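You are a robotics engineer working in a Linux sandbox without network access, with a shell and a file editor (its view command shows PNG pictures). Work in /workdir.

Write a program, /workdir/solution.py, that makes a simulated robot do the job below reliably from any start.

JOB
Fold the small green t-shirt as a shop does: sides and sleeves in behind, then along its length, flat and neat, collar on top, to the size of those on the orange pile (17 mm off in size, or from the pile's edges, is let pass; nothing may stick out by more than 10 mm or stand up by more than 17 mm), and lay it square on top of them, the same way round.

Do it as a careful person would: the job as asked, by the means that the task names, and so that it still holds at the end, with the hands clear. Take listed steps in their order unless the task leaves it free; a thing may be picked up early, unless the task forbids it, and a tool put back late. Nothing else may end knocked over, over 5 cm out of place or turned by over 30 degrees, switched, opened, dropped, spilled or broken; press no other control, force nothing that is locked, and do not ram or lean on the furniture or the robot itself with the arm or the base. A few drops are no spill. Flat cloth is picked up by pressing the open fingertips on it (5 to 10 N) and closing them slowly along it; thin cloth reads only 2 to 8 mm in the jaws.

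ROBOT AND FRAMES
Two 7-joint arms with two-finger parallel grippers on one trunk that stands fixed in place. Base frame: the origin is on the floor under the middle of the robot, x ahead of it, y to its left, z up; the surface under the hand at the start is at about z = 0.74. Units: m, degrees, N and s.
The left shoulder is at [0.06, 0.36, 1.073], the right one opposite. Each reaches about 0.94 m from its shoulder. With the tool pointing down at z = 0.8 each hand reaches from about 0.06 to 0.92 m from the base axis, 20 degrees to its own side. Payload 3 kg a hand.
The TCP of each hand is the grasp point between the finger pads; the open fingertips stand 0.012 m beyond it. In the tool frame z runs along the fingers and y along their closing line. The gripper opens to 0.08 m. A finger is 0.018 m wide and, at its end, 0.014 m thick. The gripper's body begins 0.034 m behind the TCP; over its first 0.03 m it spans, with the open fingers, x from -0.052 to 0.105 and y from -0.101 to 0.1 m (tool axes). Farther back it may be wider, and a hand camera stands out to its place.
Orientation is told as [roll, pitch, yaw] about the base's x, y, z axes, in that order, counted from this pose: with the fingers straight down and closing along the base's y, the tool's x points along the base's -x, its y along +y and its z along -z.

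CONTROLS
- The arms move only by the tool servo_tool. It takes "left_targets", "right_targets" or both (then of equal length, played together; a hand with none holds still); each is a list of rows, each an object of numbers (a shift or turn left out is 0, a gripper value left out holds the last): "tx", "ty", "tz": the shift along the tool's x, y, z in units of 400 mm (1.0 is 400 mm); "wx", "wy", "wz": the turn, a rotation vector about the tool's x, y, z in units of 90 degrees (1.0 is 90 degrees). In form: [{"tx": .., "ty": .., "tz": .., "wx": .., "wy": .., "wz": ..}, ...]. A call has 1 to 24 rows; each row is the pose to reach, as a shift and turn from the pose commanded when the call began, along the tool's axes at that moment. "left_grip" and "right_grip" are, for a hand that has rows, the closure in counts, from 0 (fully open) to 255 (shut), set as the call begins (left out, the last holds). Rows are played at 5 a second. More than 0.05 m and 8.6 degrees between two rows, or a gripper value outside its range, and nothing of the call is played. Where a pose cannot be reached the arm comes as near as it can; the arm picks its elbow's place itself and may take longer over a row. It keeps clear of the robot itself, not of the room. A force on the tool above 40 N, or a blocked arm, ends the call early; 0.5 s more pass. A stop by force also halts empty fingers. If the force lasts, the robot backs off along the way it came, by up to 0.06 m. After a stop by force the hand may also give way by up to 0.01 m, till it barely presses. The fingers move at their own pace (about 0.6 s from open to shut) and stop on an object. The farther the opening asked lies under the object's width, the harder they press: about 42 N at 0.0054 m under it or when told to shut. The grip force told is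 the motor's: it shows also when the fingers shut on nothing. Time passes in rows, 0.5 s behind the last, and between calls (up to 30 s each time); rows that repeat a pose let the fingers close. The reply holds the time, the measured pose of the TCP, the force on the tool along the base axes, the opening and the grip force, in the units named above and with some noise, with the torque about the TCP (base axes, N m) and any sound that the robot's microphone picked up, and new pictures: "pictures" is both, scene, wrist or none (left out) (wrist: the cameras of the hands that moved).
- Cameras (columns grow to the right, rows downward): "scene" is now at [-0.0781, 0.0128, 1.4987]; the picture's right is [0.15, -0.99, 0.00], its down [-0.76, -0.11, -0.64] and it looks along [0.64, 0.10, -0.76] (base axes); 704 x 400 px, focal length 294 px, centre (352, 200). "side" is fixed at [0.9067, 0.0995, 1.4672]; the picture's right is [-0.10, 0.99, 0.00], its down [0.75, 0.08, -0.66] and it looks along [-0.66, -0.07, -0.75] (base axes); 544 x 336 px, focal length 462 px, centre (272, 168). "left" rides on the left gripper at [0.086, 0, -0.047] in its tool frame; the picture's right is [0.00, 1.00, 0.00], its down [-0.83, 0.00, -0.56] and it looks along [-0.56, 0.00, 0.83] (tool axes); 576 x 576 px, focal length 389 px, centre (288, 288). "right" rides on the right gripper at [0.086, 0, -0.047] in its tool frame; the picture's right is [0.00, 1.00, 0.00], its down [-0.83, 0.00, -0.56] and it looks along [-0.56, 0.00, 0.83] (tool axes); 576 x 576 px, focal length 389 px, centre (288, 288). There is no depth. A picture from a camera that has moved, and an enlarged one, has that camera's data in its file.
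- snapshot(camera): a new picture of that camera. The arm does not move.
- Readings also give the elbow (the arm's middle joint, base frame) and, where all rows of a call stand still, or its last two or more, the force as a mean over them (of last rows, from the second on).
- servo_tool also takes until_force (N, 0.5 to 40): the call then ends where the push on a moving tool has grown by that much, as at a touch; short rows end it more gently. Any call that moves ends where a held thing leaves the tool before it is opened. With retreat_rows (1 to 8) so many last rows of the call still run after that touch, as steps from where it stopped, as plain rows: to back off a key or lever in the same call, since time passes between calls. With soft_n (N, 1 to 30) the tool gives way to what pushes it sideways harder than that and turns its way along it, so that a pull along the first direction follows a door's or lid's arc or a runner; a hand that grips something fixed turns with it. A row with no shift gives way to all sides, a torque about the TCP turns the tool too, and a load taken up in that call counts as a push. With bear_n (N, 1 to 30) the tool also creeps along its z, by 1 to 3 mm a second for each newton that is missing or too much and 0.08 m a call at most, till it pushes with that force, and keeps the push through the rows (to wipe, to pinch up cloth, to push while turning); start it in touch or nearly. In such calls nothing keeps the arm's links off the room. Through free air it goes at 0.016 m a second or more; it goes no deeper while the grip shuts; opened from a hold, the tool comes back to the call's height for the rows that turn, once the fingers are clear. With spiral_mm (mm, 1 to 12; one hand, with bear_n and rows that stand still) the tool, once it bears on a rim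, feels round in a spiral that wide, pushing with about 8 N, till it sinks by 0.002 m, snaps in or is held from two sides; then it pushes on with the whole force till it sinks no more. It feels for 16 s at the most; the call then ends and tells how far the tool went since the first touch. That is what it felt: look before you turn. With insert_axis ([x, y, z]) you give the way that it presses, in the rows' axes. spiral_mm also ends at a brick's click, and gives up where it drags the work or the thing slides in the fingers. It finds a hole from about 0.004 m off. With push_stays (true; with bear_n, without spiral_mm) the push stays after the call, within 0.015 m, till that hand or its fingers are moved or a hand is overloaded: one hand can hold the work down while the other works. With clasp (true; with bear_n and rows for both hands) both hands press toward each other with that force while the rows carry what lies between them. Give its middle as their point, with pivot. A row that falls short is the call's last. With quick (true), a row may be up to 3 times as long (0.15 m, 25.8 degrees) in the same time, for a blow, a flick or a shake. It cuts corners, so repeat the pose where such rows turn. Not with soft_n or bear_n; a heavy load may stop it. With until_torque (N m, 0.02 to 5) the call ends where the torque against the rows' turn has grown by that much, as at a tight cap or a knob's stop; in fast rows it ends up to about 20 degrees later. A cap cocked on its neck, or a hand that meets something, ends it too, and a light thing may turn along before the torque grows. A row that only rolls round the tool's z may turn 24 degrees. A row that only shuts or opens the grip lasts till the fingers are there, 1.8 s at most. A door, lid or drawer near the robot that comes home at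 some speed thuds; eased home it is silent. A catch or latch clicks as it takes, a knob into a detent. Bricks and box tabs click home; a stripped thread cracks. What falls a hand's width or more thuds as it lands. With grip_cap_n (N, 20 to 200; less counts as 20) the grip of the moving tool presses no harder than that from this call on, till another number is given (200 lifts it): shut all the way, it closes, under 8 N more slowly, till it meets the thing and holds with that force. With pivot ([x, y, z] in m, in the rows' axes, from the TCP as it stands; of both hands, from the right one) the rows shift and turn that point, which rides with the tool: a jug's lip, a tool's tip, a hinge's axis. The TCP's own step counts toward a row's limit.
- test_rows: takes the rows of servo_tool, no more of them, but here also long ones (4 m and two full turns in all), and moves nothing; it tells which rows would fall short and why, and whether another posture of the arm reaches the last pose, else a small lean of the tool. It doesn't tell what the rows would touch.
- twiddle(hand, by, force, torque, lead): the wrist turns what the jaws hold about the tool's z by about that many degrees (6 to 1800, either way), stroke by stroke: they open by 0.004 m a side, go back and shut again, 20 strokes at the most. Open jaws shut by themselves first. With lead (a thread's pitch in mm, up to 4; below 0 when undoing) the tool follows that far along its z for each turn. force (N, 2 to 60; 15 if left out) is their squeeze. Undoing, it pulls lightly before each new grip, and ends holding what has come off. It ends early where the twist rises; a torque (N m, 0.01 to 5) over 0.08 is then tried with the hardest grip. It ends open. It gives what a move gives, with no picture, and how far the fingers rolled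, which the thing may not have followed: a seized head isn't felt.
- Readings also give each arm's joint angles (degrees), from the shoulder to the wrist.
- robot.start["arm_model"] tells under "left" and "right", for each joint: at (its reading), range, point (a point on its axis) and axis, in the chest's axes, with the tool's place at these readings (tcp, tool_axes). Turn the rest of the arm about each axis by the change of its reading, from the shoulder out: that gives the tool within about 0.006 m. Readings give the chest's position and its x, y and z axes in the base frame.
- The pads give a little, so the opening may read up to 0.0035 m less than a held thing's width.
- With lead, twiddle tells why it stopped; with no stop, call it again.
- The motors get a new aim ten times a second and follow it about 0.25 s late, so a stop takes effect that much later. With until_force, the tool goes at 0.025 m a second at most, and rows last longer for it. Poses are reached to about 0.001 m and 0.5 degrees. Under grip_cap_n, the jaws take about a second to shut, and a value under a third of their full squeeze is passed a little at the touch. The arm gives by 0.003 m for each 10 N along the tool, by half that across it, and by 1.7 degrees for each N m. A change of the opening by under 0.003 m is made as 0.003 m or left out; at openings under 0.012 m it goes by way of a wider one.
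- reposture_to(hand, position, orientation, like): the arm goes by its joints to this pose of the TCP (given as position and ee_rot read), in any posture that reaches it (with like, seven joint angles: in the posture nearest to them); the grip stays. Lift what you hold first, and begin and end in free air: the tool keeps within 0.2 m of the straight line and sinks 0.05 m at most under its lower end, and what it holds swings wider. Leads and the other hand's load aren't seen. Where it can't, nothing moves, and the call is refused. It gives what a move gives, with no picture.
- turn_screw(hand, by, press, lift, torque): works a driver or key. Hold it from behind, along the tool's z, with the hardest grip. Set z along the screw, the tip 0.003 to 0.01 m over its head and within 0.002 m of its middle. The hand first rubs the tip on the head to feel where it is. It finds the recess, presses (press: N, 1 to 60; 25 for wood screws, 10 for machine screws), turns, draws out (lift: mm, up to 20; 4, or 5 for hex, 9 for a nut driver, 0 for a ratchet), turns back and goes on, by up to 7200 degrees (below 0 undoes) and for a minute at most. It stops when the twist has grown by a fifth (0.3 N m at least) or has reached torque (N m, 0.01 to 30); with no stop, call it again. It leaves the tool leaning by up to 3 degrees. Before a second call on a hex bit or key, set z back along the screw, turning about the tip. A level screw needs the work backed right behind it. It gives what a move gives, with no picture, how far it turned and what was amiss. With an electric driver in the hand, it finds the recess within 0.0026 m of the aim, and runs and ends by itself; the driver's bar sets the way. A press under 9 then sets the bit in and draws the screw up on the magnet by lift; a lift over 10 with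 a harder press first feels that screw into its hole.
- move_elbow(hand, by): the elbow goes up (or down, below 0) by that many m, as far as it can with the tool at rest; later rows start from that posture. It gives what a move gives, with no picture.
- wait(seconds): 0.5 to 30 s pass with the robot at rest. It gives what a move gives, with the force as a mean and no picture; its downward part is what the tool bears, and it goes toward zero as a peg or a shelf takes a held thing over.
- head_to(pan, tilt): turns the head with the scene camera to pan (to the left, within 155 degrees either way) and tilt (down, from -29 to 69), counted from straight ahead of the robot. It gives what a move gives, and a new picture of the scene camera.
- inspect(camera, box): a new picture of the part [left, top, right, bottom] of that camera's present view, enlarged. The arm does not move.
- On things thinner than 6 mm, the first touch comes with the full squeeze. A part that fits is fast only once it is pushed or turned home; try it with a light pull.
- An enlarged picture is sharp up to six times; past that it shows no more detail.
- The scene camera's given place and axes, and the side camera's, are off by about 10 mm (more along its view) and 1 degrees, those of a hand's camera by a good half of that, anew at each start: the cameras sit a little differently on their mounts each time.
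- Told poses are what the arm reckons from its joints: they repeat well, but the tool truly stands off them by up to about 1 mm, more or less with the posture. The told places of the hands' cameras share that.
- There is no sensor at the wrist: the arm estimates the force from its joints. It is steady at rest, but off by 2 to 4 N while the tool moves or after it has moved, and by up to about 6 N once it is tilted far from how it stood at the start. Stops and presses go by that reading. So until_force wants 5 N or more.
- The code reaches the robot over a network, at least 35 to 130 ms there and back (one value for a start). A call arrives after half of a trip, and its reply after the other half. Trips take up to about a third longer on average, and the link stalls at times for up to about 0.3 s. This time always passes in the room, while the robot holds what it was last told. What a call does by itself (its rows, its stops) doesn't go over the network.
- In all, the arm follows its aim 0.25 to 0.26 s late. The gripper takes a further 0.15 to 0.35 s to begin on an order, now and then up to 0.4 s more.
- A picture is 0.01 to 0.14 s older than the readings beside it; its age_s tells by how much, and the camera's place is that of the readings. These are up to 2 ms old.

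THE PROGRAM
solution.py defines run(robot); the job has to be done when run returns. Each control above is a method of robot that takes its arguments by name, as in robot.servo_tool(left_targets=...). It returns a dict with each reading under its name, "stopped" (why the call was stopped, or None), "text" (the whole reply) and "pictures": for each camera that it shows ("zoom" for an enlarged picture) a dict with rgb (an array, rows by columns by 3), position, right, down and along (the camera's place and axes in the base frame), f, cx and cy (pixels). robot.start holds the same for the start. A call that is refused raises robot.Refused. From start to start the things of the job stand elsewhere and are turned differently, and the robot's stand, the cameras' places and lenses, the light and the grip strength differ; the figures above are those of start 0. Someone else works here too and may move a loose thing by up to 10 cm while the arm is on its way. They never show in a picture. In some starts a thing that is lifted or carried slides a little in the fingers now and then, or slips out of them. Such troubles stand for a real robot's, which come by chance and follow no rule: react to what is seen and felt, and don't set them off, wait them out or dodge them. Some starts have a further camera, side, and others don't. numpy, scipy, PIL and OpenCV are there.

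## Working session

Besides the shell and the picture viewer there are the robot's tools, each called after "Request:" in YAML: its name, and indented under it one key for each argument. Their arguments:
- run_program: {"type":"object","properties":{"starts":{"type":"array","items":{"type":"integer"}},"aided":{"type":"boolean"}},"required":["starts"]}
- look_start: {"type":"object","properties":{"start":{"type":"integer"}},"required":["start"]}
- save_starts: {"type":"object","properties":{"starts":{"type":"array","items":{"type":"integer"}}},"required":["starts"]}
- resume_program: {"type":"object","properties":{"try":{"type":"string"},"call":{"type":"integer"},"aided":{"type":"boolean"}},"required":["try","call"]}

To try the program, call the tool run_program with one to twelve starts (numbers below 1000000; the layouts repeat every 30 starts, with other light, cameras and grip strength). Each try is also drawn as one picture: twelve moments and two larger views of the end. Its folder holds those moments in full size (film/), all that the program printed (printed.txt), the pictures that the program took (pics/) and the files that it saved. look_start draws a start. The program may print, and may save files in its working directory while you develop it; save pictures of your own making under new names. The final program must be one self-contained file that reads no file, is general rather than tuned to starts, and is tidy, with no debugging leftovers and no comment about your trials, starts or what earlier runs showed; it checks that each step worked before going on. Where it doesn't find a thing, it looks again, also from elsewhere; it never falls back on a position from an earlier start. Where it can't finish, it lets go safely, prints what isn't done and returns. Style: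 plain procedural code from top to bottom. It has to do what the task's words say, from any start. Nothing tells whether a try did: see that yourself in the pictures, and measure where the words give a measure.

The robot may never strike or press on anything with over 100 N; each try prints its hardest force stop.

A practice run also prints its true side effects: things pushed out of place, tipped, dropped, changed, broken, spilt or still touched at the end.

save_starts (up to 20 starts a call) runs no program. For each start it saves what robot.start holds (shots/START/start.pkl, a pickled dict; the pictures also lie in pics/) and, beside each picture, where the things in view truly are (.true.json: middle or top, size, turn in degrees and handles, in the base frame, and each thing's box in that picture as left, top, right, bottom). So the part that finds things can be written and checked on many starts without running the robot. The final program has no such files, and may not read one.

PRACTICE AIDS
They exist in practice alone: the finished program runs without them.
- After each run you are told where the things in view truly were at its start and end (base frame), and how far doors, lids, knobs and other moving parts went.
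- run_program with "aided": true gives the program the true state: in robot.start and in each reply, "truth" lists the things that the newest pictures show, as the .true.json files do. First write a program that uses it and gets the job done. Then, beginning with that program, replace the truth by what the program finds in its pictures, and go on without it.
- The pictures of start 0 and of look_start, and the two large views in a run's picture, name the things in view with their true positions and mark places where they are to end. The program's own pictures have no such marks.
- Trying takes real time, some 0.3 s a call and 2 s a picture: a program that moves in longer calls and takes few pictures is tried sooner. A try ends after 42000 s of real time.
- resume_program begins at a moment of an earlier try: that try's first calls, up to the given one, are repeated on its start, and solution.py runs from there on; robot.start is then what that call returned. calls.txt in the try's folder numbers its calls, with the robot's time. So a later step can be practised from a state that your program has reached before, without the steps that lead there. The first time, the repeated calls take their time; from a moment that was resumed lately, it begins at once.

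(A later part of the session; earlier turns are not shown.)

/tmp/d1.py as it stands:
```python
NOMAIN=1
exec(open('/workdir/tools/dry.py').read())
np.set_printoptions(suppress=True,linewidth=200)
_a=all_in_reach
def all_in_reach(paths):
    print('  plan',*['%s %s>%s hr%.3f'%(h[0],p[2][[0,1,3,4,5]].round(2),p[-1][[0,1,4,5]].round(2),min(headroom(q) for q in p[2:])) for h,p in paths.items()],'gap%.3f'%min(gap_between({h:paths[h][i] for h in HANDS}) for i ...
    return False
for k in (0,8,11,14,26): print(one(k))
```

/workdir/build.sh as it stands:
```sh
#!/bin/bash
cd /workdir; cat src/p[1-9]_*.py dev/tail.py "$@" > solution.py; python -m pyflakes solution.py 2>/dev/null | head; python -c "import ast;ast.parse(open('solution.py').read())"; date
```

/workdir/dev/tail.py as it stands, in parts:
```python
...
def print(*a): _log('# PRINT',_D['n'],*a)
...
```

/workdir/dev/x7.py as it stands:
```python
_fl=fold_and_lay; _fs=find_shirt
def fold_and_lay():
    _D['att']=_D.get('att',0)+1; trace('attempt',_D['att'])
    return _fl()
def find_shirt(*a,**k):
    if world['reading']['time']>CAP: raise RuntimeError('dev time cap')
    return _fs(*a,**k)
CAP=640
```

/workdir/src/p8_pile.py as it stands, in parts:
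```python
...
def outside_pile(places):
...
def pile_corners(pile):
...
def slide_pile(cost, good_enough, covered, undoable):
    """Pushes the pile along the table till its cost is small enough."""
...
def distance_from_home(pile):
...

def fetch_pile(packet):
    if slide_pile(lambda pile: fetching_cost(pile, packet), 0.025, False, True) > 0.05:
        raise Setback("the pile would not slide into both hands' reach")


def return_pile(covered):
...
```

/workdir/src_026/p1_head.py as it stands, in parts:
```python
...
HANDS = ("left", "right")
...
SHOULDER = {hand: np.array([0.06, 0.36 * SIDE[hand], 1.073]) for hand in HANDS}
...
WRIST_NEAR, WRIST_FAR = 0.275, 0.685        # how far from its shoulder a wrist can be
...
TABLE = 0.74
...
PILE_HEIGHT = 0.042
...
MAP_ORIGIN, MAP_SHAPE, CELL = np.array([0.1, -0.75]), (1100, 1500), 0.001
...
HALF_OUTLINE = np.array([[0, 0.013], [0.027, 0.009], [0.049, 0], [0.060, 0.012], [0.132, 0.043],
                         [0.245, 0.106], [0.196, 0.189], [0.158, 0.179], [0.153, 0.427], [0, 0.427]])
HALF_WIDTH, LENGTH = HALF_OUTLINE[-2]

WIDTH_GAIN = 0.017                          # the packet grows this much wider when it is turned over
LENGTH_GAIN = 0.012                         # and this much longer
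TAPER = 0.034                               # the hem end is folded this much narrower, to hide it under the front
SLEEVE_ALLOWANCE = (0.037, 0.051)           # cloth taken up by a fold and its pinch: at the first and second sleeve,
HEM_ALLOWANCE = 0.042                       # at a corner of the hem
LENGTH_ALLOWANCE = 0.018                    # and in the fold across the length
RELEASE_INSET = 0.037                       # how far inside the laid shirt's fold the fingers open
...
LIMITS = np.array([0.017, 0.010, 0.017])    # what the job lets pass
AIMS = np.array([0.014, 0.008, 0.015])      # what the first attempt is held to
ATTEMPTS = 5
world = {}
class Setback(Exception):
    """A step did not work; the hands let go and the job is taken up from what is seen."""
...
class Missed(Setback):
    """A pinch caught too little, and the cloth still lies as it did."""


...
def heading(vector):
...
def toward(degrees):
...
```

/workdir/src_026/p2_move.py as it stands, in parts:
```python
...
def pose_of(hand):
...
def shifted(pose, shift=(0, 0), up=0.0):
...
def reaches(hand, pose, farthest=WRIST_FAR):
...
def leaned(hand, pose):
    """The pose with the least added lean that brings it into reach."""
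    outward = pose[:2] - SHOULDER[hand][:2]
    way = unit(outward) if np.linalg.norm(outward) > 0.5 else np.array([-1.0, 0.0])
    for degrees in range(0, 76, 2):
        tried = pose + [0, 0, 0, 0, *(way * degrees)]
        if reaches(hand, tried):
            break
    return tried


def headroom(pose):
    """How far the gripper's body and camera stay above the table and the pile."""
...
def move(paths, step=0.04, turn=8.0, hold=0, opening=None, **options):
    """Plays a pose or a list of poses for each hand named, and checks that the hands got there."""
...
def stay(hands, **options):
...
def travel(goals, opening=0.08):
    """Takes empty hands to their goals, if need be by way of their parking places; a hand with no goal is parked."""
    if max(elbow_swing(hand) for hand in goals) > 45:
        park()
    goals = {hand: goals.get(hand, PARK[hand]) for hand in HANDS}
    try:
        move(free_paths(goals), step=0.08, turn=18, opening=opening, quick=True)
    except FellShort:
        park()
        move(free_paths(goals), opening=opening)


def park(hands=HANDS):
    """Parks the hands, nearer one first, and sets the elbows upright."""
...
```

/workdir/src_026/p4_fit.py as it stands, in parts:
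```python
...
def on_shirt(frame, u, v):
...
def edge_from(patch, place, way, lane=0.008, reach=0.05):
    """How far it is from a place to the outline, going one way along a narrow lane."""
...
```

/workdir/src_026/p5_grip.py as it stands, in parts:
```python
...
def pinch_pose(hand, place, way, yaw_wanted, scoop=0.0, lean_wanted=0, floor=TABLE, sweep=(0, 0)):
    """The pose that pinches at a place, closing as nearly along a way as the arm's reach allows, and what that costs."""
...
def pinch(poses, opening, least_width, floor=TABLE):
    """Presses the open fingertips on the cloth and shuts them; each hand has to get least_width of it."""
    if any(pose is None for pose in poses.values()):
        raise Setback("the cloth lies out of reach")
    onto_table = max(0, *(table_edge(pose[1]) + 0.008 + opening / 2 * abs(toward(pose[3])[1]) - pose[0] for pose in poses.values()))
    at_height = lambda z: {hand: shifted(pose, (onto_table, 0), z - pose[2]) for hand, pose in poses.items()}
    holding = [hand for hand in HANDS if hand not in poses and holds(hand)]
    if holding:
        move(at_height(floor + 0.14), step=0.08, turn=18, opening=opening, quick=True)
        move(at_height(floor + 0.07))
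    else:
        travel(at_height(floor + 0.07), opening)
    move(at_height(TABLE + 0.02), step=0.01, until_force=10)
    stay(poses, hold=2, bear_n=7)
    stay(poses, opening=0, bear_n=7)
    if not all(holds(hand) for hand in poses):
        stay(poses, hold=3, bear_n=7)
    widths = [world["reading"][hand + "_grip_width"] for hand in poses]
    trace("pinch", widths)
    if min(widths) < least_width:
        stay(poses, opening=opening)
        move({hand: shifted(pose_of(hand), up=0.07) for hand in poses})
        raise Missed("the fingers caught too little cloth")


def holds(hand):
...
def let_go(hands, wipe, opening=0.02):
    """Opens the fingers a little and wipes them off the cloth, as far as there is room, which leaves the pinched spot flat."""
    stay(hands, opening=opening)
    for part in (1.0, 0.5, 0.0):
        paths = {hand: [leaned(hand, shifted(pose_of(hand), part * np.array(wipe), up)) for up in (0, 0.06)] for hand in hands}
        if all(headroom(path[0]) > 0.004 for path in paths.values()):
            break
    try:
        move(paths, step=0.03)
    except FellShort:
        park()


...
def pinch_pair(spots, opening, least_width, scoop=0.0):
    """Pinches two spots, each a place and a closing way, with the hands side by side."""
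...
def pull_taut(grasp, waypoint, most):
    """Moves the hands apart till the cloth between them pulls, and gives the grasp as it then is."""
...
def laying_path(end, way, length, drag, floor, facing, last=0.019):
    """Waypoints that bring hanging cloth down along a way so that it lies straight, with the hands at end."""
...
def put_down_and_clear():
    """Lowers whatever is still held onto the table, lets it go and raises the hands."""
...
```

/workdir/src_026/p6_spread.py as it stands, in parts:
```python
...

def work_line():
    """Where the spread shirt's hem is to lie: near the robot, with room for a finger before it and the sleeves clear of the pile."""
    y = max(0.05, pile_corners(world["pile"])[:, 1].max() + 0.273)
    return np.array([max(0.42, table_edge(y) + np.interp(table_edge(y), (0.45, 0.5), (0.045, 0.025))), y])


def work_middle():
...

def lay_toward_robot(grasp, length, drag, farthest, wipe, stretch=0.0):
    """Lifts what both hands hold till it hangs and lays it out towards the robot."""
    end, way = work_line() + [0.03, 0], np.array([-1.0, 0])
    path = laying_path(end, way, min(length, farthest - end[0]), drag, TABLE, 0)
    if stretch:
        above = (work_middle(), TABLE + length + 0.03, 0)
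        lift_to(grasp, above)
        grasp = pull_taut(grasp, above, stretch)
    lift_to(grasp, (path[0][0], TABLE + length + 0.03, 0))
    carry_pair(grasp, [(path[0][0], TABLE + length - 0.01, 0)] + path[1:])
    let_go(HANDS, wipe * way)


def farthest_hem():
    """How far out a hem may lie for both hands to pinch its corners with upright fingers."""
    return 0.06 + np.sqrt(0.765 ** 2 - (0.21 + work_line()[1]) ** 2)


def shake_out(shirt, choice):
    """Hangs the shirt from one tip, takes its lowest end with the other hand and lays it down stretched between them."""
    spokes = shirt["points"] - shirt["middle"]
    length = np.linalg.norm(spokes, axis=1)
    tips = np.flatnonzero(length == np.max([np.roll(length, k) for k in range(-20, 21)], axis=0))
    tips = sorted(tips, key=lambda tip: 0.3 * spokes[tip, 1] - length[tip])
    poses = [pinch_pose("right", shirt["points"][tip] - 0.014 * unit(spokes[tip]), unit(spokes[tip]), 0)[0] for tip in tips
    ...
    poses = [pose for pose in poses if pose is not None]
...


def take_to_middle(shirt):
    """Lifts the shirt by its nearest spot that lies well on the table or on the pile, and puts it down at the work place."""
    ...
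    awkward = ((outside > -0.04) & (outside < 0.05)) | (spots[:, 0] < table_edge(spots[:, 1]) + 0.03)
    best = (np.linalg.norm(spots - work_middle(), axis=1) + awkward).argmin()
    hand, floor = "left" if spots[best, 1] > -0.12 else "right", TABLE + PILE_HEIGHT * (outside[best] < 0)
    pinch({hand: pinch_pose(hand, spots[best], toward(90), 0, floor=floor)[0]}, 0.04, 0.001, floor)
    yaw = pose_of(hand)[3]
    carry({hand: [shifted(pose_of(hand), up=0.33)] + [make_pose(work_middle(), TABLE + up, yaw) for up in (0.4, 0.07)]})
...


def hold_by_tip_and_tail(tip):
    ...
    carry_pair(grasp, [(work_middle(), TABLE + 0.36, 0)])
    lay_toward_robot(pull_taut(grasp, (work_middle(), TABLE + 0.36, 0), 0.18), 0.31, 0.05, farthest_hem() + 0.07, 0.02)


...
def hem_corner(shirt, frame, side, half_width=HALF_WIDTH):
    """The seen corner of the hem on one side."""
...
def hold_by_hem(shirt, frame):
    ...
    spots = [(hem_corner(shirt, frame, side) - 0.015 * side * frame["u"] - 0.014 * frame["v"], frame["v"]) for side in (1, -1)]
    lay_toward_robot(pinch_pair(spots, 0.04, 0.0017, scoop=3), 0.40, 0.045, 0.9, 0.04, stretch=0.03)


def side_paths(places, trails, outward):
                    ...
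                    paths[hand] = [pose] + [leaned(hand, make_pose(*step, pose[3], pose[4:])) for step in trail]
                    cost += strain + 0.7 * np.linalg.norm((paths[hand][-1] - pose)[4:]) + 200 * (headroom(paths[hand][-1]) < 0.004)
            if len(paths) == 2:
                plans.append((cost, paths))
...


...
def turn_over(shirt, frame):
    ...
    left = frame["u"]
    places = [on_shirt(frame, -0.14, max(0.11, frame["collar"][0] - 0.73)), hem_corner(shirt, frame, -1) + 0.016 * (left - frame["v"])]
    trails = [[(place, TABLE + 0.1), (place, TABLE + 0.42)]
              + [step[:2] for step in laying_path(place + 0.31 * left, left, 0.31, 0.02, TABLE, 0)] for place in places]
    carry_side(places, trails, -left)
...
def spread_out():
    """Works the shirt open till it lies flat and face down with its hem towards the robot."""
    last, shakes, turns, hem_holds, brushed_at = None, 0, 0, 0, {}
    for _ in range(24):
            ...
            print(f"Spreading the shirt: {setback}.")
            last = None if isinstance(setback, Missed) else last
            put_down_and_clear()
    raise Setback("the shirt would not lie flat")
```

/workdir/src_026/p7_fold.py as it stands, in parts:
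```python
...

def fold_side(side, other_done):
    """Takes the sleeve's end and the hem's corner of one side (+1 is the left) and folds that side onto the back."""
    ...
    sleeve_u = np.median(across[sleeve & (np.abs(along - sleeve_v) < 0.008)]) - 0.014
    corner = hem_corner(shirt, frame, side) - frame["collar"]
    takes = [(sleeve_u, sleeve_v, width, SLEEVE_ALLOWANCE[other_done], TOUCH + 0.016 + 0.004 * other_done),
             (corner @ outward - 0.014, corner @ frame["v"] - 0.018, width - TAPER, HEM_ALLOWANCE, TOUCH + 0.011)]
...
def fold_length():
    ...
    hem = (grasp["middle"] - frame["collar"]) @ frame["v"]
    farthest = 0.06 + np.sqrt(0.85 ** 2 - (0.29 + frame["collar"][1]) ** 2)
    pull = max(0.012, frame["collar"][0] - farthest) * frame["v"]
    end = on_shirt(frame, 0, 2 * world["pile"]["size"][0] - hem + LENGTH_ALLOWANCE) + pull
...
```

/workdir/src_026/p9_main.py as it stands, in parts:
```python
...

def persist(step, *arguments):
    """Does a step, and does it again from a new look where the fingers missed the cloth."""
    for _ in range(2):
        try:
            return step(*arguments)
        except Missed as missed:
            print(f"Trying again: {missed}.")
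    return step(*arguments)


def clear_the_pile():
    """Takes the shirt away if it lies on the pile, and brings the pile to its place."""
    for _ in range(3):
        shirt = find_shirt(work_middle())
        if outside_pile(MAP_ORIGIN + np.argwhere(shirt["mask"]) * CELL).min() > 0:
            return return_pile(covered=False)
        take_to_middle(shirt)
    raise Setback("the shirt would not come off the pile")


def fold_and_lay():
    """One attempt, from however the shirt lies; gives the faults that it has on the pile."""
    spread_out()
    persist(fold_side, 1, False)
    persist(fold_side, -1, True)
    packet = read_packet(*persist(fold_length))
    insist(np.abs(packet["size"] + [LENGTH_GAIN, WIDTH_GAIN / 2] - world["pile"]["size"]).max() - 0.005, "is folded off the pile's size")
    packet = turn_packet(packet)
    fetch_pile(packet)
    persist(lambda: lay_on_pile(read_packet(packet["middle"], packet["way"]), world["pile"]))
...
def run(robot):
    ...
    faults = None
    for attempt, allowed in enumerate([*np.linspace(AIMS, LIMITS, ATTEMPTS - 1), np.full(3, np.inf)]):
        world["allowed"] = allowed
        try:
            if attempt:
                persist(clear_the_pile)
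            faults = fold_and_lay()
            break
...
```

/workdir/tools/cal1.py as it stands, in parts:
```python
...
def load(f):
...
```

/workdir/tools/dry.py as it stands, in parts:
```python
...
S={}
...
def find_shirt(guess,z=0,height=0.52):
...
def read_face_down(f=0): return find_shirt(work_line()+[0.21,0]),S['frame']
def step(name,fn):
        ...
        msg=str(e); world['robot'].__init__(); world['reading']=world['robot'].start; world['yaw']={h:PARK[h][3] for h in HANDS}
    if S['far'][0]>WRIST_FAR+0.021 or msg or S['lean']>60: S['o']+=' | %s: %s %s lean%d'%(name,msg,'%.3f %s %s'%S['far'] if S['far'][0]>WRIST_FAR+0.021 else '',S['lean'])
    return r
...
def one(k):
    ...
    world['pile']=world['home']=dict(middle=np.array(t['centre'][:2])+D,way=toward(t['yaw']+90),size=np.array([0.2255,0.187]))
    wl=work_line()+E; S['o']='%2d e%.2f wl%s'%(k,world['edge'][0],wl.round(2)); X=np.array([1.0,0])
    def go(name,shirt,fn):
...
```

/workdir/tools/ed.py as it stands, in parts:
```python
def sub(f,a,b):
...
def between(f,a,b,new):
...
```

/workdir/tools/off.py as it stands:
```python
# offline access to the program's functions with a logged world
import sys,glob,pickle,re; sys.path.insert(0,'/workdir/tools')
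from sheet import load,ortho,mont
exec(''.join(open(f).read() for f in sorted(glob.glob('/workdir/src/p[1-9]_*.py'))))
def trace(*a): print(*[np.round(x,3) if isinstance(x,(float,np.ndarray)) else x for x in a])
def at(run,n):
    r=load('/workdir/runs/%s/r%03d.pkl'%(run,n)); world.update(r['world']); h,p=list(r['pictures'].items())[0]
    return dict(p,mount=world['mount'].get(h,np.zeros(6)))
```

View /workdir/view/p1.png

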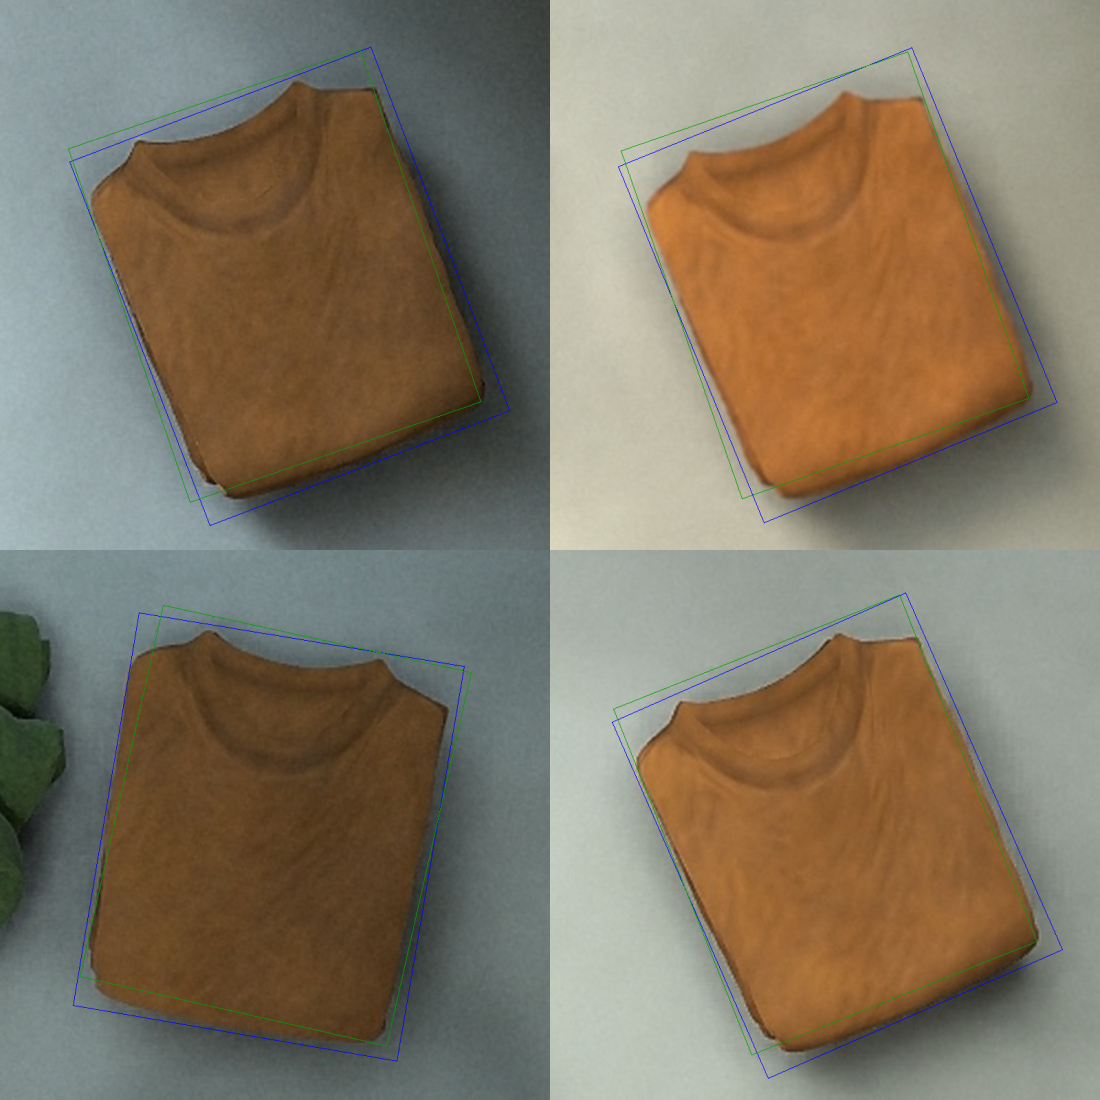

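```bash
cd /workdir && grep -hE "^(PILE_RIM|LENGTH_|WIDTH_G|RELEASE|TAPER)" src_024/p1* src_025/p1* | cut -c1-40; grep -h "LENGTH_ALLOWANCE" src_024/p7* src_025/p7*; python tools/att.py '02[45]_*' | grep -E "LAID|^[0-9]" | sed -E 's/ <[^>]*>//g; s/ -[a-zF]+//' | cut -c1-200 | awk '/^[0-9]/{n=$1;next}{print n,$0}'
```

```text
PILE_RIM = 0.003                        
WIDTH_GAIN = 0.014                      
TAPER = 0.022                           
LENGTH_ALLOWANCE = 0.042
RELEASE_INSET = 0.037
PILE_RIM = 0.003                        
WIDTH_GAIN = 0.014                      
LENGTH_GAIN = 0.01                      
TAPER = 0.034                           
LENGTH_ALLOWANCE = 0.026                
RELEASE_INSET = 0.037                   
    end = on_shirt(frame, 0, 2 * world["pile"]["size"][0] - hem + LENGTH_ALLOWANCE) + pull
    end = on_shirt(frame, 0, 2 * world["pile"]["size"][0] - hem + LENGTH_ALLOWANCE) + pull
152:    A2@133 strip[179,175,176,163,147] p[213,182] p[212,183] > p[213,183] p[228,186] ends[[4,3],[1,0]] LAID@319[7,0,10] z41 PAT p[233,186] ends[[3,8],[1,0]] LAID@337[11,0,12] z34 >
152:    A3@366 strip[172,174,175,168,146] p[216,178] p[214,180] > p[216,180] p[229,192] ends[[3,5],[4,3]] LAID@575[8,0,8] z38 > > > > >
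155:    A2@178 strip[172,174,173,165,154] p[214,182] p[215,183] > p[215,183] p[223,182] ends[[4,-1],[-1,2]] LAID@351[4,0,14] z39 PAT p[226,183] ends[[3,1],[-2,4]] LAID@369[4,0,8] z32 >
158:    A1@34 strip[179,176,174,162,144] p[222,181] p[215,184] > p[216,183] p[226,203] ends[[-1,2],[16,2]] LAID@182[18,0,11] z37 PAT p[230,204] ends[[-1,8],[17,3]] LAID@200[20,6,6] z30 >
159:    A1@32 strip[167,166,168,160,141] p[212,172] p[210,174] > p[209,173] p[212,178] ends[[4,-11],[-8,6]] LAID@318[11,0,14] z47 PAT p[216,180] ends[[2,-5],[-6,3]] LAID@336[6,0,11] z40 >
160:    A3@288-eFehFthbb strip[175,179,180,166,151] p[222,187] p[222,191] > p[222,191] p[235,198] ends[[9,7],[7,5]] LAID@498[16,0,10] z37 PAT p[237,195] ends[[9,7],[8,5]] LAID@516[16,0,9] z31 >
161:    A2@147 strip[178,170,171,167,145] p[218,178] p[219,177] p[219,178] p[226,184] ends[[4,2],[6,-5]] LAID@358[6,1,12] z41 PAT p[230,181] ends[[2,8],[7,-4]] LAID@376[10,1,14] z37
161:    A3@396 strip[165,167,170,166,149] p[216,177] p[216,177] p[216,177] p[216,177] ends[[6,-11],[-1,-5]] LAID@592[11,1,9] z38
162:    A1@32 strip[176,175,171,160,148] p[215,184] p[215,183] p[215,183] p[230,185] ends[[0,9],[-2,7]] LAID@162[9,0,6] z37 PAT p[232,184] ends[[-2,14],[-1,6]] LAID@180[14,0,7] z35
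165:    A1@34 strip[182,178,173,163,147] p[219,185] p[218,188] p[219,189] p[236,204] ends[[3,14],[8,16]] LAID@140[24,10,22] z34 PAT p[237,202] ends[[2,16],[8,14]] LAID@158[22,8,30] z29
165:    A2@178-FeeFeFshFthbbbb strip[170,171,177,170,147] p[218,185] p[215,184] p[217,184] p[218,206] ends[[3,-4],[11,11]] LAID@423[22,12,10] z36
165:    A3@443 strip[180,176,176,164,150] p[220,180] p[221,181] p[221,181] p[234,192] ends[[-2,14],[3,6]] LAID@615[14,0,22] z38
168:    A1@32 strip[173,174,171,160,145] p[210,177] p[211,178] > p[212,179] p[225,183] ends[[0,6],[-3,6]] LAID@156[6,2,16] z35 PAT p[228,184] ends[[-2,9],[-3,5]] LAID@174[9,3,20] z31 >
170:    A1@32 strip[178,177,173,164,151] strip[178,177,173,164,151] p[218,182] p[218,182] > p[219,183] p[219,195] ends[[6,-10],[5,4]] LAID@177[10,0,16] z44 PAT p[219,192] ends[[5,-10],[1,5]] LAID@195[10,0,
171:    A1@32 strip[176,175,174,167,153] strip[176,175,174,167,153] p[218,180] p[220,181] > p[220,181] p[220,192] ends[[5,-5],[6,1]] LAID@186[7,2,13] z41 PAT p[225,191] ends[[2,2],[4,1]] LAID@204[5,3,12] z
171:    A3@499 strip[174,177,179,174,162] p[216,186] p[215,186] > p[216,186] p[231,186] ends[[-1,5],[9,0]] LAID@649[9,1,9] z37 >
```

```bash
cd /workdir && cat > /tmp/e1.py <<'E'
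exec(open('/workdir/tools/ed.py').read())
import os; os.chdir('/workdir')
print(open('tools/ed.py').read())
E
python /tmp/e1.py; grep -n "def leaned" -A10 src/p2_move.py | head -3; python - <<'E'
import json
for k in range(30):
    T=json.load(open('/workdir/shots/%d/pics/000_scene.true.json'%k))['things']
    g=[t for t in T if 'green' in t['name']][0]; o=max([t for t in T if 'orange' in t['name']],key=lambda t:t['centre'][2])
    if o['centre'][1]>-0.3 or k==14: print(k,o['centre'][:2],o['yaw']+90,g['centre'][:2],min(c[1] for c in g['corners']),[t['name'] for t in T if 'shirt' not in t['name']])
E
```

```text
def sub(f,a,b):
    s=open('/workdir/src/'+f).read(); assert s.count(a)>=1,(f,a); open('/workdir/src/'+f,'w').write(s.replace(a,b))
def between(f,a,b,new):
    s=open('/workdir/src/'+f).read(); i=s.index(a); j=s.index(b,i) if b else len(s); open('/workdir/src/'+f,'w').write(s[:i]+new+s[j:])

40:def leaned(hand, pose):
41-    """The pose with the least added lean that brings it into reach."""
42-    outward = pose[:2] - SHOULDER[hand][:2]
4 [0.646, -0.263] 18.0 [0.553, -0.028] -0.118 []
11 [0.622, -0.247] -4.0 [0.633, 0.043] -0.051 []
14 [0.8, -0.365] -14.0 [0.703, 0.077] -0.046 []
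15 [0.549, -0.254] 9.0 [0.657, 0.093] -0.004 []
23 [0.521, -0.227] 22.0 [0.585, 0.115] -0.004 []
26 [0.713, -0.23] -20.0 [0.702, -0.003] -0.089 []
29 [0.671, -0.29] -10.0 [0.679, 0.048] -0.073 []
```

```bash
cd /workdir && cat > /tmp/e1.py <<'E'
exec(open('/workdir/tools/ed.py').read())
sub('p1_head.py','WIDTH_GAIN = 0.017','WIDTH_GAIN = 0.018')
sub('p1_head.py','LENGTH_GAIN = 0.012','LENGTH_GAIN = 0.014')
sub('p1_head.py','LENGTH_ALLOWANCE = 0.018','LENGTH_ALLOWANCE = 0.011')
sub('p1_head.py','"""A pinch caught too little, and the cloth still lies as it did."""','"""A pinch did not work, and the cloth still lies as it did."""')
sub('p2_move.py','''        if reaches(hand, tried):
''','''        if reaches(hand, tried, WRIST_FAR + 0.0003 * degrees):
''')
sub('p2_move.py','''opening=opening, quick=True)
    except FellShort:
        park()''','''opening=opening, quick=True)
    except Setback:
        park()''')
between('p5_grip.py','    holding = [hand for hand in HANDS if hand not in poses','    widths = [','''    try:
        if any(holds(hand) for hand in HANDS if hand not in poses):
            move(at_height(floor + 0.14), step=0.08, turn=18, opening=opening, quick=True)
            move(at_height(floor + 0.07))
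        else:
            travel(at_height(floor + 0.07), opening)
        move(at_height(TABLE + 0.02), step=0.01, until_force=10)
        stay(poses, hold=2, bear_n=7)
        stay(poses, opening=0, bear_n=7)
        if not all(holds(hand) for hand in poses):
            stay(poses, hold=3, bear_n=7)
    except Setback as setback:
        raise Missed(setback)
''')
between('p5_grip.py','    for part in (1.0, 0.5, 0.0):','    try:\n        move(paths, step=0.03)','''    for part in (1.0, 0.5, 0.0):
        wiped = {hand: leaned(hand, shifted(pose_of(hand), part * np.array(wipe))) if part else pose_of(hand) for hand in hands}
        if all(headroom(pose) > 0.004 for pose in wiped.values()):
            break
''')
sub('p5_grip.py','        move(paths, step=0.03)','        move({hand: [pose, leaned(hand, shifted(pose, up=0.06))] for hand, pose in wiped.items()}, step=0.03)')
# spreading
sub('p6_spread.py','def lay_toward_robot(grasp, length, drag, farthest, wipe, stretch=0.0):\n    """Lifts what both hands hold till it hangs and lays it out towards the robot."""\n    end, way = work_line() + [0.03, 0], np.array([-1.0, 0])\n    path = laying_path(end, way, min(length, farthest - end[0]), drag, TABLE, 0)',
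 'def lay_toward_robot(grasp, length, drag, far_x, wipe, stretch=0.0):\n    """Lifts what both hands hold till it hangs and lays it out towards the robot, from no farther than far_x."""\n    end, way = work_line() + [0.03, 0], np.array([-1.0, 0])\n    path = laying_path(end, way, min(length, far_x - end[0]), drag, TABLE, 0)')
between('p6_spread.py','def farthest_hem():','def shake_out','')
sub('p6_spread.py','def work_line():','''def farthest(y, reach):
    """How far ahead the right hand gets at y, within that reach of its shoulder."""
    return SHOULDER["right"][0] + np.sqrt(max(reach ** 2 - (y - SHOULDER["right"][1]) ** 2, 0.1))


def work_line():''')
sub('p6_spread.py','''    lay_toward_robot(pull_taut(grasp, (work_middle(), TABLE + 0.36, 0), 0.18), 0.31, 0.05, farthest_hem() + 0.07, 0.02)''',
'''    grasp = pull_taut(grasp, (work_middle(), TABLE + 0.36, 0), 0.18)
    lay_toward_robot(grasp, 0.31, 0.05, farthest(work_line()[1] - 0.15, 0.765) + 0.07, 0.02)''')
sub('p6_spread.py','''    lay_toward_robot(pinch_pair(spots, 0.04, 0.0017, scoop=3), 0.40, 0.045, 0.9, 0.04, stretch=0.03)''',
'''    grasp = pinch_pair(spots, 0.04, 0.0017, scoop=3)
    lay_toward_robot(grasp, 0.40, 0.045, farthest(work_line()[1] - 0.15, 0.912) - 0.045, 0.04, stretch=0.03)''')
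between('p6_spread.py','    hand, floor = "left" if spots[best, 1]','    yaw = pose_of(hand)[3]','''    floor = TABLE + PILE_HEIGHT * (outside[best] < 0)
    options = {hand: pinch_pose(hand, spots[best], toward(90), 0, floor=floor) for hand in HANDS}
    hand = min(HANDS, key=lambda hand: options[hand][1])
    pinch({hand: options[hand][0]}, 0.04, 0.001, floor)
''')
sub('p6_spread.py','max(0.11, frame["collar"][0] - 0.73)','np.clip(frame["collar"][0] - 0.73, 0.11, 0.2)')
sub('p6_spread.py','''    last, shakes, turns, hem_holds, brushed_at = None, 0, 0, 0, {}''','''    last, shakes, turns, hem_holds, misses, brushed_at = None, 0, 0, 0, 0, {}''')
sub('p6_spread.py','''            last = None if isinstance(setback, Missed) else last
''','''            if isinstance(setback, Missed):
                misses += 1
                last = None if misses % 3 else last
''')
# folding
sub('p7_fold.py','''    farthest = 0.06 + np.sqrt(0.85 ** 2 - (0.29 + frame["collar"][1]) ** 2)
    pull = max(0.012, frame["collar"][0] - farthest) * frame["v"]''','''    pull = max(0.012, frame["collar"][0] - farthest(frame["collar"][1] - 0.07, 0.85)) * frame["v"]''')
between('p7_fold.py','def fold_side(','    corner = hem_corner(','''def sleeve_hold(shirt, frame, side, mirror):
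    """The place (u, v) to pinch a sleeve: by its tip, or lower if the hand could not take that across to mirror - u."""
    outward, shoulder = side * frame["u"], SHOULDER["left" if side > 0 else "right"][:2]
    across, along = (shirt["points"] - frame["collar"]) @ outward, (shirt["points"] - frame["collar"]) @ frame["v"]
    sleeve = (along > 0.095) & (along < 0.15) & (across > 0.12)
    if not sleeve.any():
        raise Setback("a sleeve is not where it was expected")
    for v in np.arange(np.clip(along[sleeve][across[sleeve].argmax()] + 0.012, 0.115, 0.14), 0.18, 0.005):
        u = 0.2 + edge_from(shirt, on_shirt(frame, 0.2 * side, v), outward, reach=0.08) - 0.014
        if np.linalg.norm(on_shirt(frame, side * (mirror - u), v) - shoulder) < 0.845:
            break
    return u, v


def fold_side(side, other_done):
    """Takes the sleeve's end and the hem's corner of one side (+1 is the left) and folds that side onto the back."""
    shirt, frame = read_face_down(-side * other_done)
    outward, width = side * frame["u"], world["pile"]["size"][1] - WIDTH_GAIN
    sleeve = sleeve_hold(shirt, frame, side, width + SLEEVE_ALLOWANCE[other_done])
''')
sub('p7_fold.py','(sleeve_u, sleeve_v, width,','(*sleeve, width,')
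# pile
sub('p8_pile.py','''def fetch_pile(packet):''','''def crowding(pile):
    """How far the pile forces the shirt to lie out of the right hand's easy reach."""
    easy_y = max(0.05, np.interp(work_line()[0], (0.42, 0.465), (0.125, 0.05)))
    return max(0, pile_corners(pile)[:, 1].max() + SLEEVE_ROOM - easy_y) + 0.1 * distance_from_home(pile)


def fetch_pile(packet):''')
sub('p8_pile.py','max(0.05, np.interp(work_line()[0], (0.42, 0.465), (0.125, 0.05)))','np.interp(work_line()[0], (0.42, 0.465), (0.125, 0.05))')
sub('p6_spread.py','.max() + 0.273)','.max() + SLEEVE_ROOM)')
sub('p1_head.py','''HALF_WIDTH, LENGTH = HALF_OUTLINE[-2]
''','''HALF_WIDTH, LENGTH = HALF_OUTLINE[-2]
SLEEVE_ROOM = 0.273                         # from the spread shirt's middle line to the pile
''')
between('p9_main.py','def persist','def fold_and_lay','''def persist(step, *arguments):
    """Does a step, and does it again from a new look where the fingers missed the cloth."""
    for _ in range(2):
        try:
            return step(*arguments)
        except Missed as missed:
            print(f"Trying again: {missed}.")
            put_down_and_clear()
    return step(*arguments)


def clear_the_pile(margin):
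    """Takes the shirt away if it lies on the pile or within a margin of it."""
    for _ in range(3):
        shirt = find_shirt(work_middle())
        if outside_pile(MAP_ORIGIN + np.argwhere(shirt["mask"]) * CELL).min() > margin:
            return
        take_to_middle(shirt)


def make_room():
    """Frees the pile of the shirt, and slides it to the right if it crowds the work place."""
    crowded = crowding(world["pile"]) > 0.02
    persist(clear_the_pile, 0.085 if crowded else -0.02)
    if crowded:
        slide_pile(crowding, 0.025, False, True)


''')
sub('p9_main.py','''    spread_out()
    persist(fold_side, 1''','''    make_room()
    spread_out()
    persist(fold_side, 1''')
sub('p9_main.py','''    for attempt, allowed in enumerate([*np.linspace(AIMS, LIMITS, ATTEMPTS - 1), np.full(3, np.inf)]):
        world["allowed"] = allowed
        try:
            if attempt:
                persist(clear_the_pile)
''','''    for allowed in [*np.linspace(AIMS, LIMITS, ATTEMPTS - 1), np.full(3, np.inf)]:
        world["allowed"] = allowed
        try:
''')
sub('p9_main.py','''            clear_the_pile()
''','''            clear_the_pile(0.085)
            return_pile(covered=False)
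''')
s=open('/workdir/tools/dry.py').read()
s=s.replace("    wl=work_line()+E; S['o']='%2d e%.2f wl%s'%(k,world['edge'][0],wl.round(2)); X","    S['o']=''; c0=crowding(world['pile'])\n    if c0>0.02: step('room',lambda:slide_pile(crowding,0.025,False,True)); S['o']+=' | room %.3f>%.3f %s %.0f'%(c0,crowding(world['pile']),world['pile']['middle'].round(2),heading(world['pile']['way']))\n    wl=work_line()+E; S['o']='%2d e%.2f wl%s'%(k,world['edge'][0],wl.round(2))+S['o']; X")
s=s.replace("S['lean']>60","S['lean']>66").replace("WRIST_FAR+0.021","WRIST_FAR+0.024")
open('/workdir/tools/dry.py','w').write(s)
E
python /tmp/e1.py && python tools/dry.py 2>&1 | tail -22 | cut -c1-330; sed -i 's/for k in (0,8,11,14,26)/for k in (14,)/' /tmp/d1.py; python /tmp/d1.py | cut -c1-230
```

```text
11 e0.42 wl[0.46 0.05] | room 0.071>0.007 [ 0.62 -0.32] -3
14 e0.52 wl[0.54 0.05] | turn: a hand would strike the table or the pile  lean20 | brush-1: a sleeve lies out of reach  lean0 | takeoff:  0.788 right [0.71 0.26 0.87] lean74 | return:  1.053 right [0.71 0.26 0.88] lean0
23 e0.32 wl[0.42 0.12] | room 0.050>0.005 [ 0.54 -0.27] 19
26 e0.42 wl[0.46 0.17] | room 0.114>0.114 [ 0.71 -0.23] -20 | brush-1: a sleeve lies out of reach  lean0
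29 e0.42 wl[0.46 0.05] | room 0.044>0.005 [ 0.66 -0.34] -10
  plan r [ 0.77 -0.09  0.    0.    0.  ]>[ 0.77  0.22 57.36 46.75] hr-0.062 l [ 0.56 -0.09  0.   20.    0.  ]>[ 0.56  0.22 20.    0.  ] hr0.012 gap-0.004
  plan r [  0.77  -0.09 180.    -0.     0.  ]>[ 0.77  0.22 57.36 46.75] hr-0.056 l [ 0.56 -0.09  0.   20.    0.  ]>[ 0.56  0.22 20.    0.  ] hr0.012 gap-0.004
turn ['carry_side', 'carry', 'move'] [ 0.561 -0.087  0.76   0.    20.     0.   ] [ 0.772 -0.09   0.76   0.     0.     0.   ]
brush-1 ['brush_sleeve'] [   0.673    0.05     1.173 -180.      34.       0.   ] [ 0.4  -0.52  1.05 60.    0.    0.  ]
  plan l [0.84 0.26 0.   8.   0.  ]>[ 0.84  0.04 26.51 -7.57] hr0.009 r [ 0.56  0.19  0.   20.    0.  ]>[ 0.56  0.09 20.    0.  ] hr0.012 gap-0.006
  plan l [   0.84    0.26 -180.      8.      0.  ]>[ 0.84  0.04 26.51 -7.57] hr0.031 r [ 0.56  0.19  0.   20.    0.  ]>[ 0.56  0.09 20.    0.  ] hr0.012 gap-0.006
  plan r [ 0.81 -0.15  0.    8.    0.  ]>[ 0.81  0.03 25.72  9.28] hr0.014 l [ 0.56 -0.09  0.   20.    0.  ]>[ 0.56  0.05 20.    0.  ] hr0.012 gap0.054
  plan r [  0.81  -0.15 180.     8.    -0.  ]>[ 0.81  0.03 25.72  9.28] hr0.033 l [ 0.56 -0.09  0.   20.    0.  ]>[ 0.56  0.05 20.    0.  ] hr0.012 gap0.054
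14 e0.52 wl[0.54 0.05] | turn: a hand would strike the table or the pile  lean20 | brush-1: a sleeve lies out of reach  lean0 | takeoff:  0.788 right [0.71 0.26 0.87] lean74 | return:  1.053 right [0.71 0.26 0.88] lean0
```

```bash
cd /workdir && python tools/fetchsim.py 2>&1 | grep -E "^( 8|11|14|23|26|29|24|19) " | cut -c1-250
```

```text
 8 e0.42 (0.71,-0.41,-17) wl[0.46 0.05] y0.11 c0.221 r90>(0.70,-0.20,26) c0.000 | r-90>(0.72,-0.41,-20) c0.016 | 0.4s
11 e0.42 (0.62,-0.25, -4) wl[0.46 0.13] y0.13 c0.018 c0.018 | c0.000 | 0.0s
14 e0.52 (0.80,-0.36,-14) wl[0.54 0.05] y0.15 c0.255 r90>(0.77,-0.15,29) c0.010 | r-90>(0.81,-0.37,-10) c0.008 | 0.4s
19 e0.42 (0.74,-0.35,-15) wl[0.47 0.05] y0.11 c0.196 r90>(0.73,-0.18,18) c0.018 | r-90>(0.74,-0.34,-17) c0.006 | 0.5s
23 e0.32 (0.52,-0.23, 22) wl[0.42 0.17] y0.17 c0.000 c0.000 | c0.000 | 0.0s
24 e0.37 (0.66,-0.30,-10) wl[0.42 0.08] y0.11 c0.100 r90>(0.67,-0.18,6) c0.000 | r-90>(0.66,-0.31,-13) c0.008 | 0.4s
26 e0.42 (0.71,-0.23,-20) wl[0.46 0.17] y0.17 c0.118 r90>(0.73,-0.10,6) c0.014 | l-90>(0.73,-0.22,-13) c0.023 | 0.5s
29 e0.42 (0.67,-0.29,-10) wl[0.46 0.09] y0.11 c0.097 r90>(0.67,-0.17,6) c0.000 | r-90>(0.66,-0.30,-9) c0.014 | 0.4s
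```

```bash
cd /workdir && cat > /tmp/e2.py <<'E'
exec(open('/workdir/tools/ed.py').read())
import shutil
shutil.copy('/workdir/src_026/p9_main.py','/workdir/src/p9_main.py'); shutil.copy('/workdir/src_026/p8_pile.py','/workdir/src/p8_pile.py')
sub('p9_main.py','''            print(f"Trying again: {missed}.")
''','''            print(f"Trying again: {missed}.")
            put_down_and_clear()
''')
between('p6_spread.py','    best = (np.linalg.norm(spots','    yaw = pose_of(hand)[3]','''    best = (np.linalg.norm(spots - work_line(), axis=1) + awkward).argmin()
    floor = TABLE + PILE_HEIGHT * (outside[best] < 0)
    poses = {hand: pinch_pose(hand, spots[best], toward(90), 0, floor=floor)[0] for hand in HANDS}
    hand = "right" if poses["left"] is None or spots[best, 1] < -0.2 else "left"
    pinch({hand: poses[hand]}, 0.04, 0.001, floor)
''')
sub('p6_spread.py','''np.linalg.norm((paths[hand][-1] - pose)[4:]) + 200 * (headroom(paths[hand][-1]) < 0.004)
            if len(paths) == 2:''','''np.linalg.norm((paths[hand][-1] - pose)[4:])
            if len(paths) == 2 and min(headroom(pose) for path in paths.values() for pose in path) > 0.004:''')
s=open('/workdir/tools/dry.py').read()
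i=s.index("    S['o']=''; c0"); j=s.index("    wl=work_line()+E")
s=s[:i]+"    S['o']=''\n"+s[j:]
open('/workdir/tools/dry.py','w').write(s)
E
python /tmp/e2.py; for a in "0 0 0 0" "0 0 0.02 0.015" "0 0 0.02 -0.02" "0 0 -0.02 -0.02" "0 0.06 0 0"; do echo "== $a"; python tools/dry.py $a 2>&1 | tail -22 | sed 's/ | brush-*1: a sleeve lies out of reach  lean0/ b/g' | cut -c1-280; done
```

```text
== 0 0 0 0
11 e0.42 wl[0.46 0.13] b
14 e0.52 wl[0.54 0.05] | turn: a side of the shirt lies out of reach  lean0 b
26 e0.42 wl[0.46 0.17] | turn: a side of the shirt lies out of reach  lean0 b
== 0 0 0.02 0.015
11 e0.42 wl[0.48 0.14] b
14 e0.52 wl[0.56 0.06] | turn: a side of the shirt lies out of reach  lean0 b | foldL: a hand would strike the table or the pile  lean19 | foldR: a hand would strike the table or the pile  lean19
23 e0.32 wl[0.44 0.19] | turn: a side of the shirt lies out of reach  lean0
26 e0.42 wl[0.48 0.18] | turn: a side of the shirt lies out of reach  lean0 b
29 e0.42 wl[0.48 0.11] b
== 0 0 0.02 -0.02
11 e0.42 wl[0.48 0.11] b
14 e0.52 wl[0.56 0.03] | turn: a side of the shirt lies out of reach  lean0 b | foldL: a hand would strike the table or the pile  lean19
26 e0.42 wl[0.48 0.15] b
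29 e0.42 wl[0.48 0.07] b
== 0 0 -0.02 -0.02
14 e0.52 wl[0.52 0.03] | turn: a side of the shirt lies out of reach  lean0 | brush-1: a hand would strike the table or the pile  lean0
== 0 0.06 0 0
 4 e0.32 wl[0.42 0.19] | turn: a side of the shirt lies out of reach  lean0
11 e0.42 wl[0.46 0.19] | turn: a side of the shirt lies out of reach  lean0 b
14 e0.52 wl[0.54 0.09] b | fetch: the pile would not slide into both hands' reach  lean0 | lay: a hand would strike the table or the pile 0.863 left [ 0.95 -0.26  1.04] lean77
23 e0.32 wl[0.42 0.23] | turn: a side of the shirt lies out of reach  lean0 | foldL: a side of the shirt lies out of reach  lean0
26 e0.42 wl[0.46 0.23] | turn: a side of the shirt lies out of reach  lean0 b | foldL: a side of the shirt lies out of reach  lean0
29 e0.42 wl[0.46 0.15] b
```

```bash
cd /workdir && cat > /tmp/e3.py <<'E'
exec(open('/workdir/tools/ed.py').read())
sub('p2_move.py','WRIST_FAR + 0.0003 * degrees','WRIST_FAR + 0.0003 * np.linalg.norm(tried[4:])')
sub('p2_move.py','"""The pose with the least added lean that brings it into reach."""','"""The pose with the least added lean that brings it into reach; the more it leans, the straighter the arm may be."""')
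sub('p6_spread.py','left, 0.31, 0.02, TABLE, 0)]','left, 0.31, 0.02, TABLE, 0, last=0.026)]')
sub('p6_spread.py','y = max(0.05, pile_corners(world["pile"])[:, 1].max() + SLEEVE_ROOM)','y = np.clip(pile_corners(world["pile"])[:, 1].max() + SLEEVE_ROOM, 0.05, 0.19)')
E
python /tmp/e3.py; for a in "0 0 0 0" "0 0 0.02 0.015" "0 0 0.02 -0.02" "0 0 0.04 0.0" "0.04 0.04 0 0"; do echo "== $a"; python tools/dry.py $a 2>&1 | tail -22 | sed 's/ | brush-*1: a sleeve lies out of reach  lean0/ b/g' | grep '|' | cut -c1-280; done
```

```text
== 0 0 0 0
14 e0.52 wl[0.54 0.05] | turn: a side of the shirt lies out of reach  lean0 b
== 0 0 0.02 0.015
14 e0.52 wl[0.56 0.06] | turn: a side of the shirt lies out of reach  lean0 b
26 e0.42 wl[0.48 0.18] | turn: a side of the shirt lies out of reach  lean0 b
== 0 0 0.02 -0.02
14 e0.52 wl[0.56 0.03] | turn: a side of the shirt lies out of reach  lean0 b
== 0 0 0.04 0.0
14 e0.52 wl[0.58 0.05] | turn: a side of the shirt lies out of reach  lean0 b b
26 e0.42 wl[0.5  0.17] | turn: a side of the shirt lies out of reach  lean0 b
== 0.04 0.04 0 0
14 e0.52 wl[0.54 0.07] | turn: a side of the shirt lies out of reach  lean0 b | fetch: the pile would not slide into both hands' reach  lean0 | lay: a hand would strike the table or the pile 0.907 left [ 0.99 -0.28  1.04] lean77
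```

```bash
cd /workdir && sed -i 's/^CAP=.*/CAP=1100/' dev/x7.py && ./build.sh dev/x7.py && rm -rf src_027 && cp -r src src_027 && python -m pyflakes solution.py 2>/dev/null | head; python -c "import ast;ast.parse(open('solution.py').read())"
```

```text
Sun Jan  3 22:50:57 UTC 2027
```

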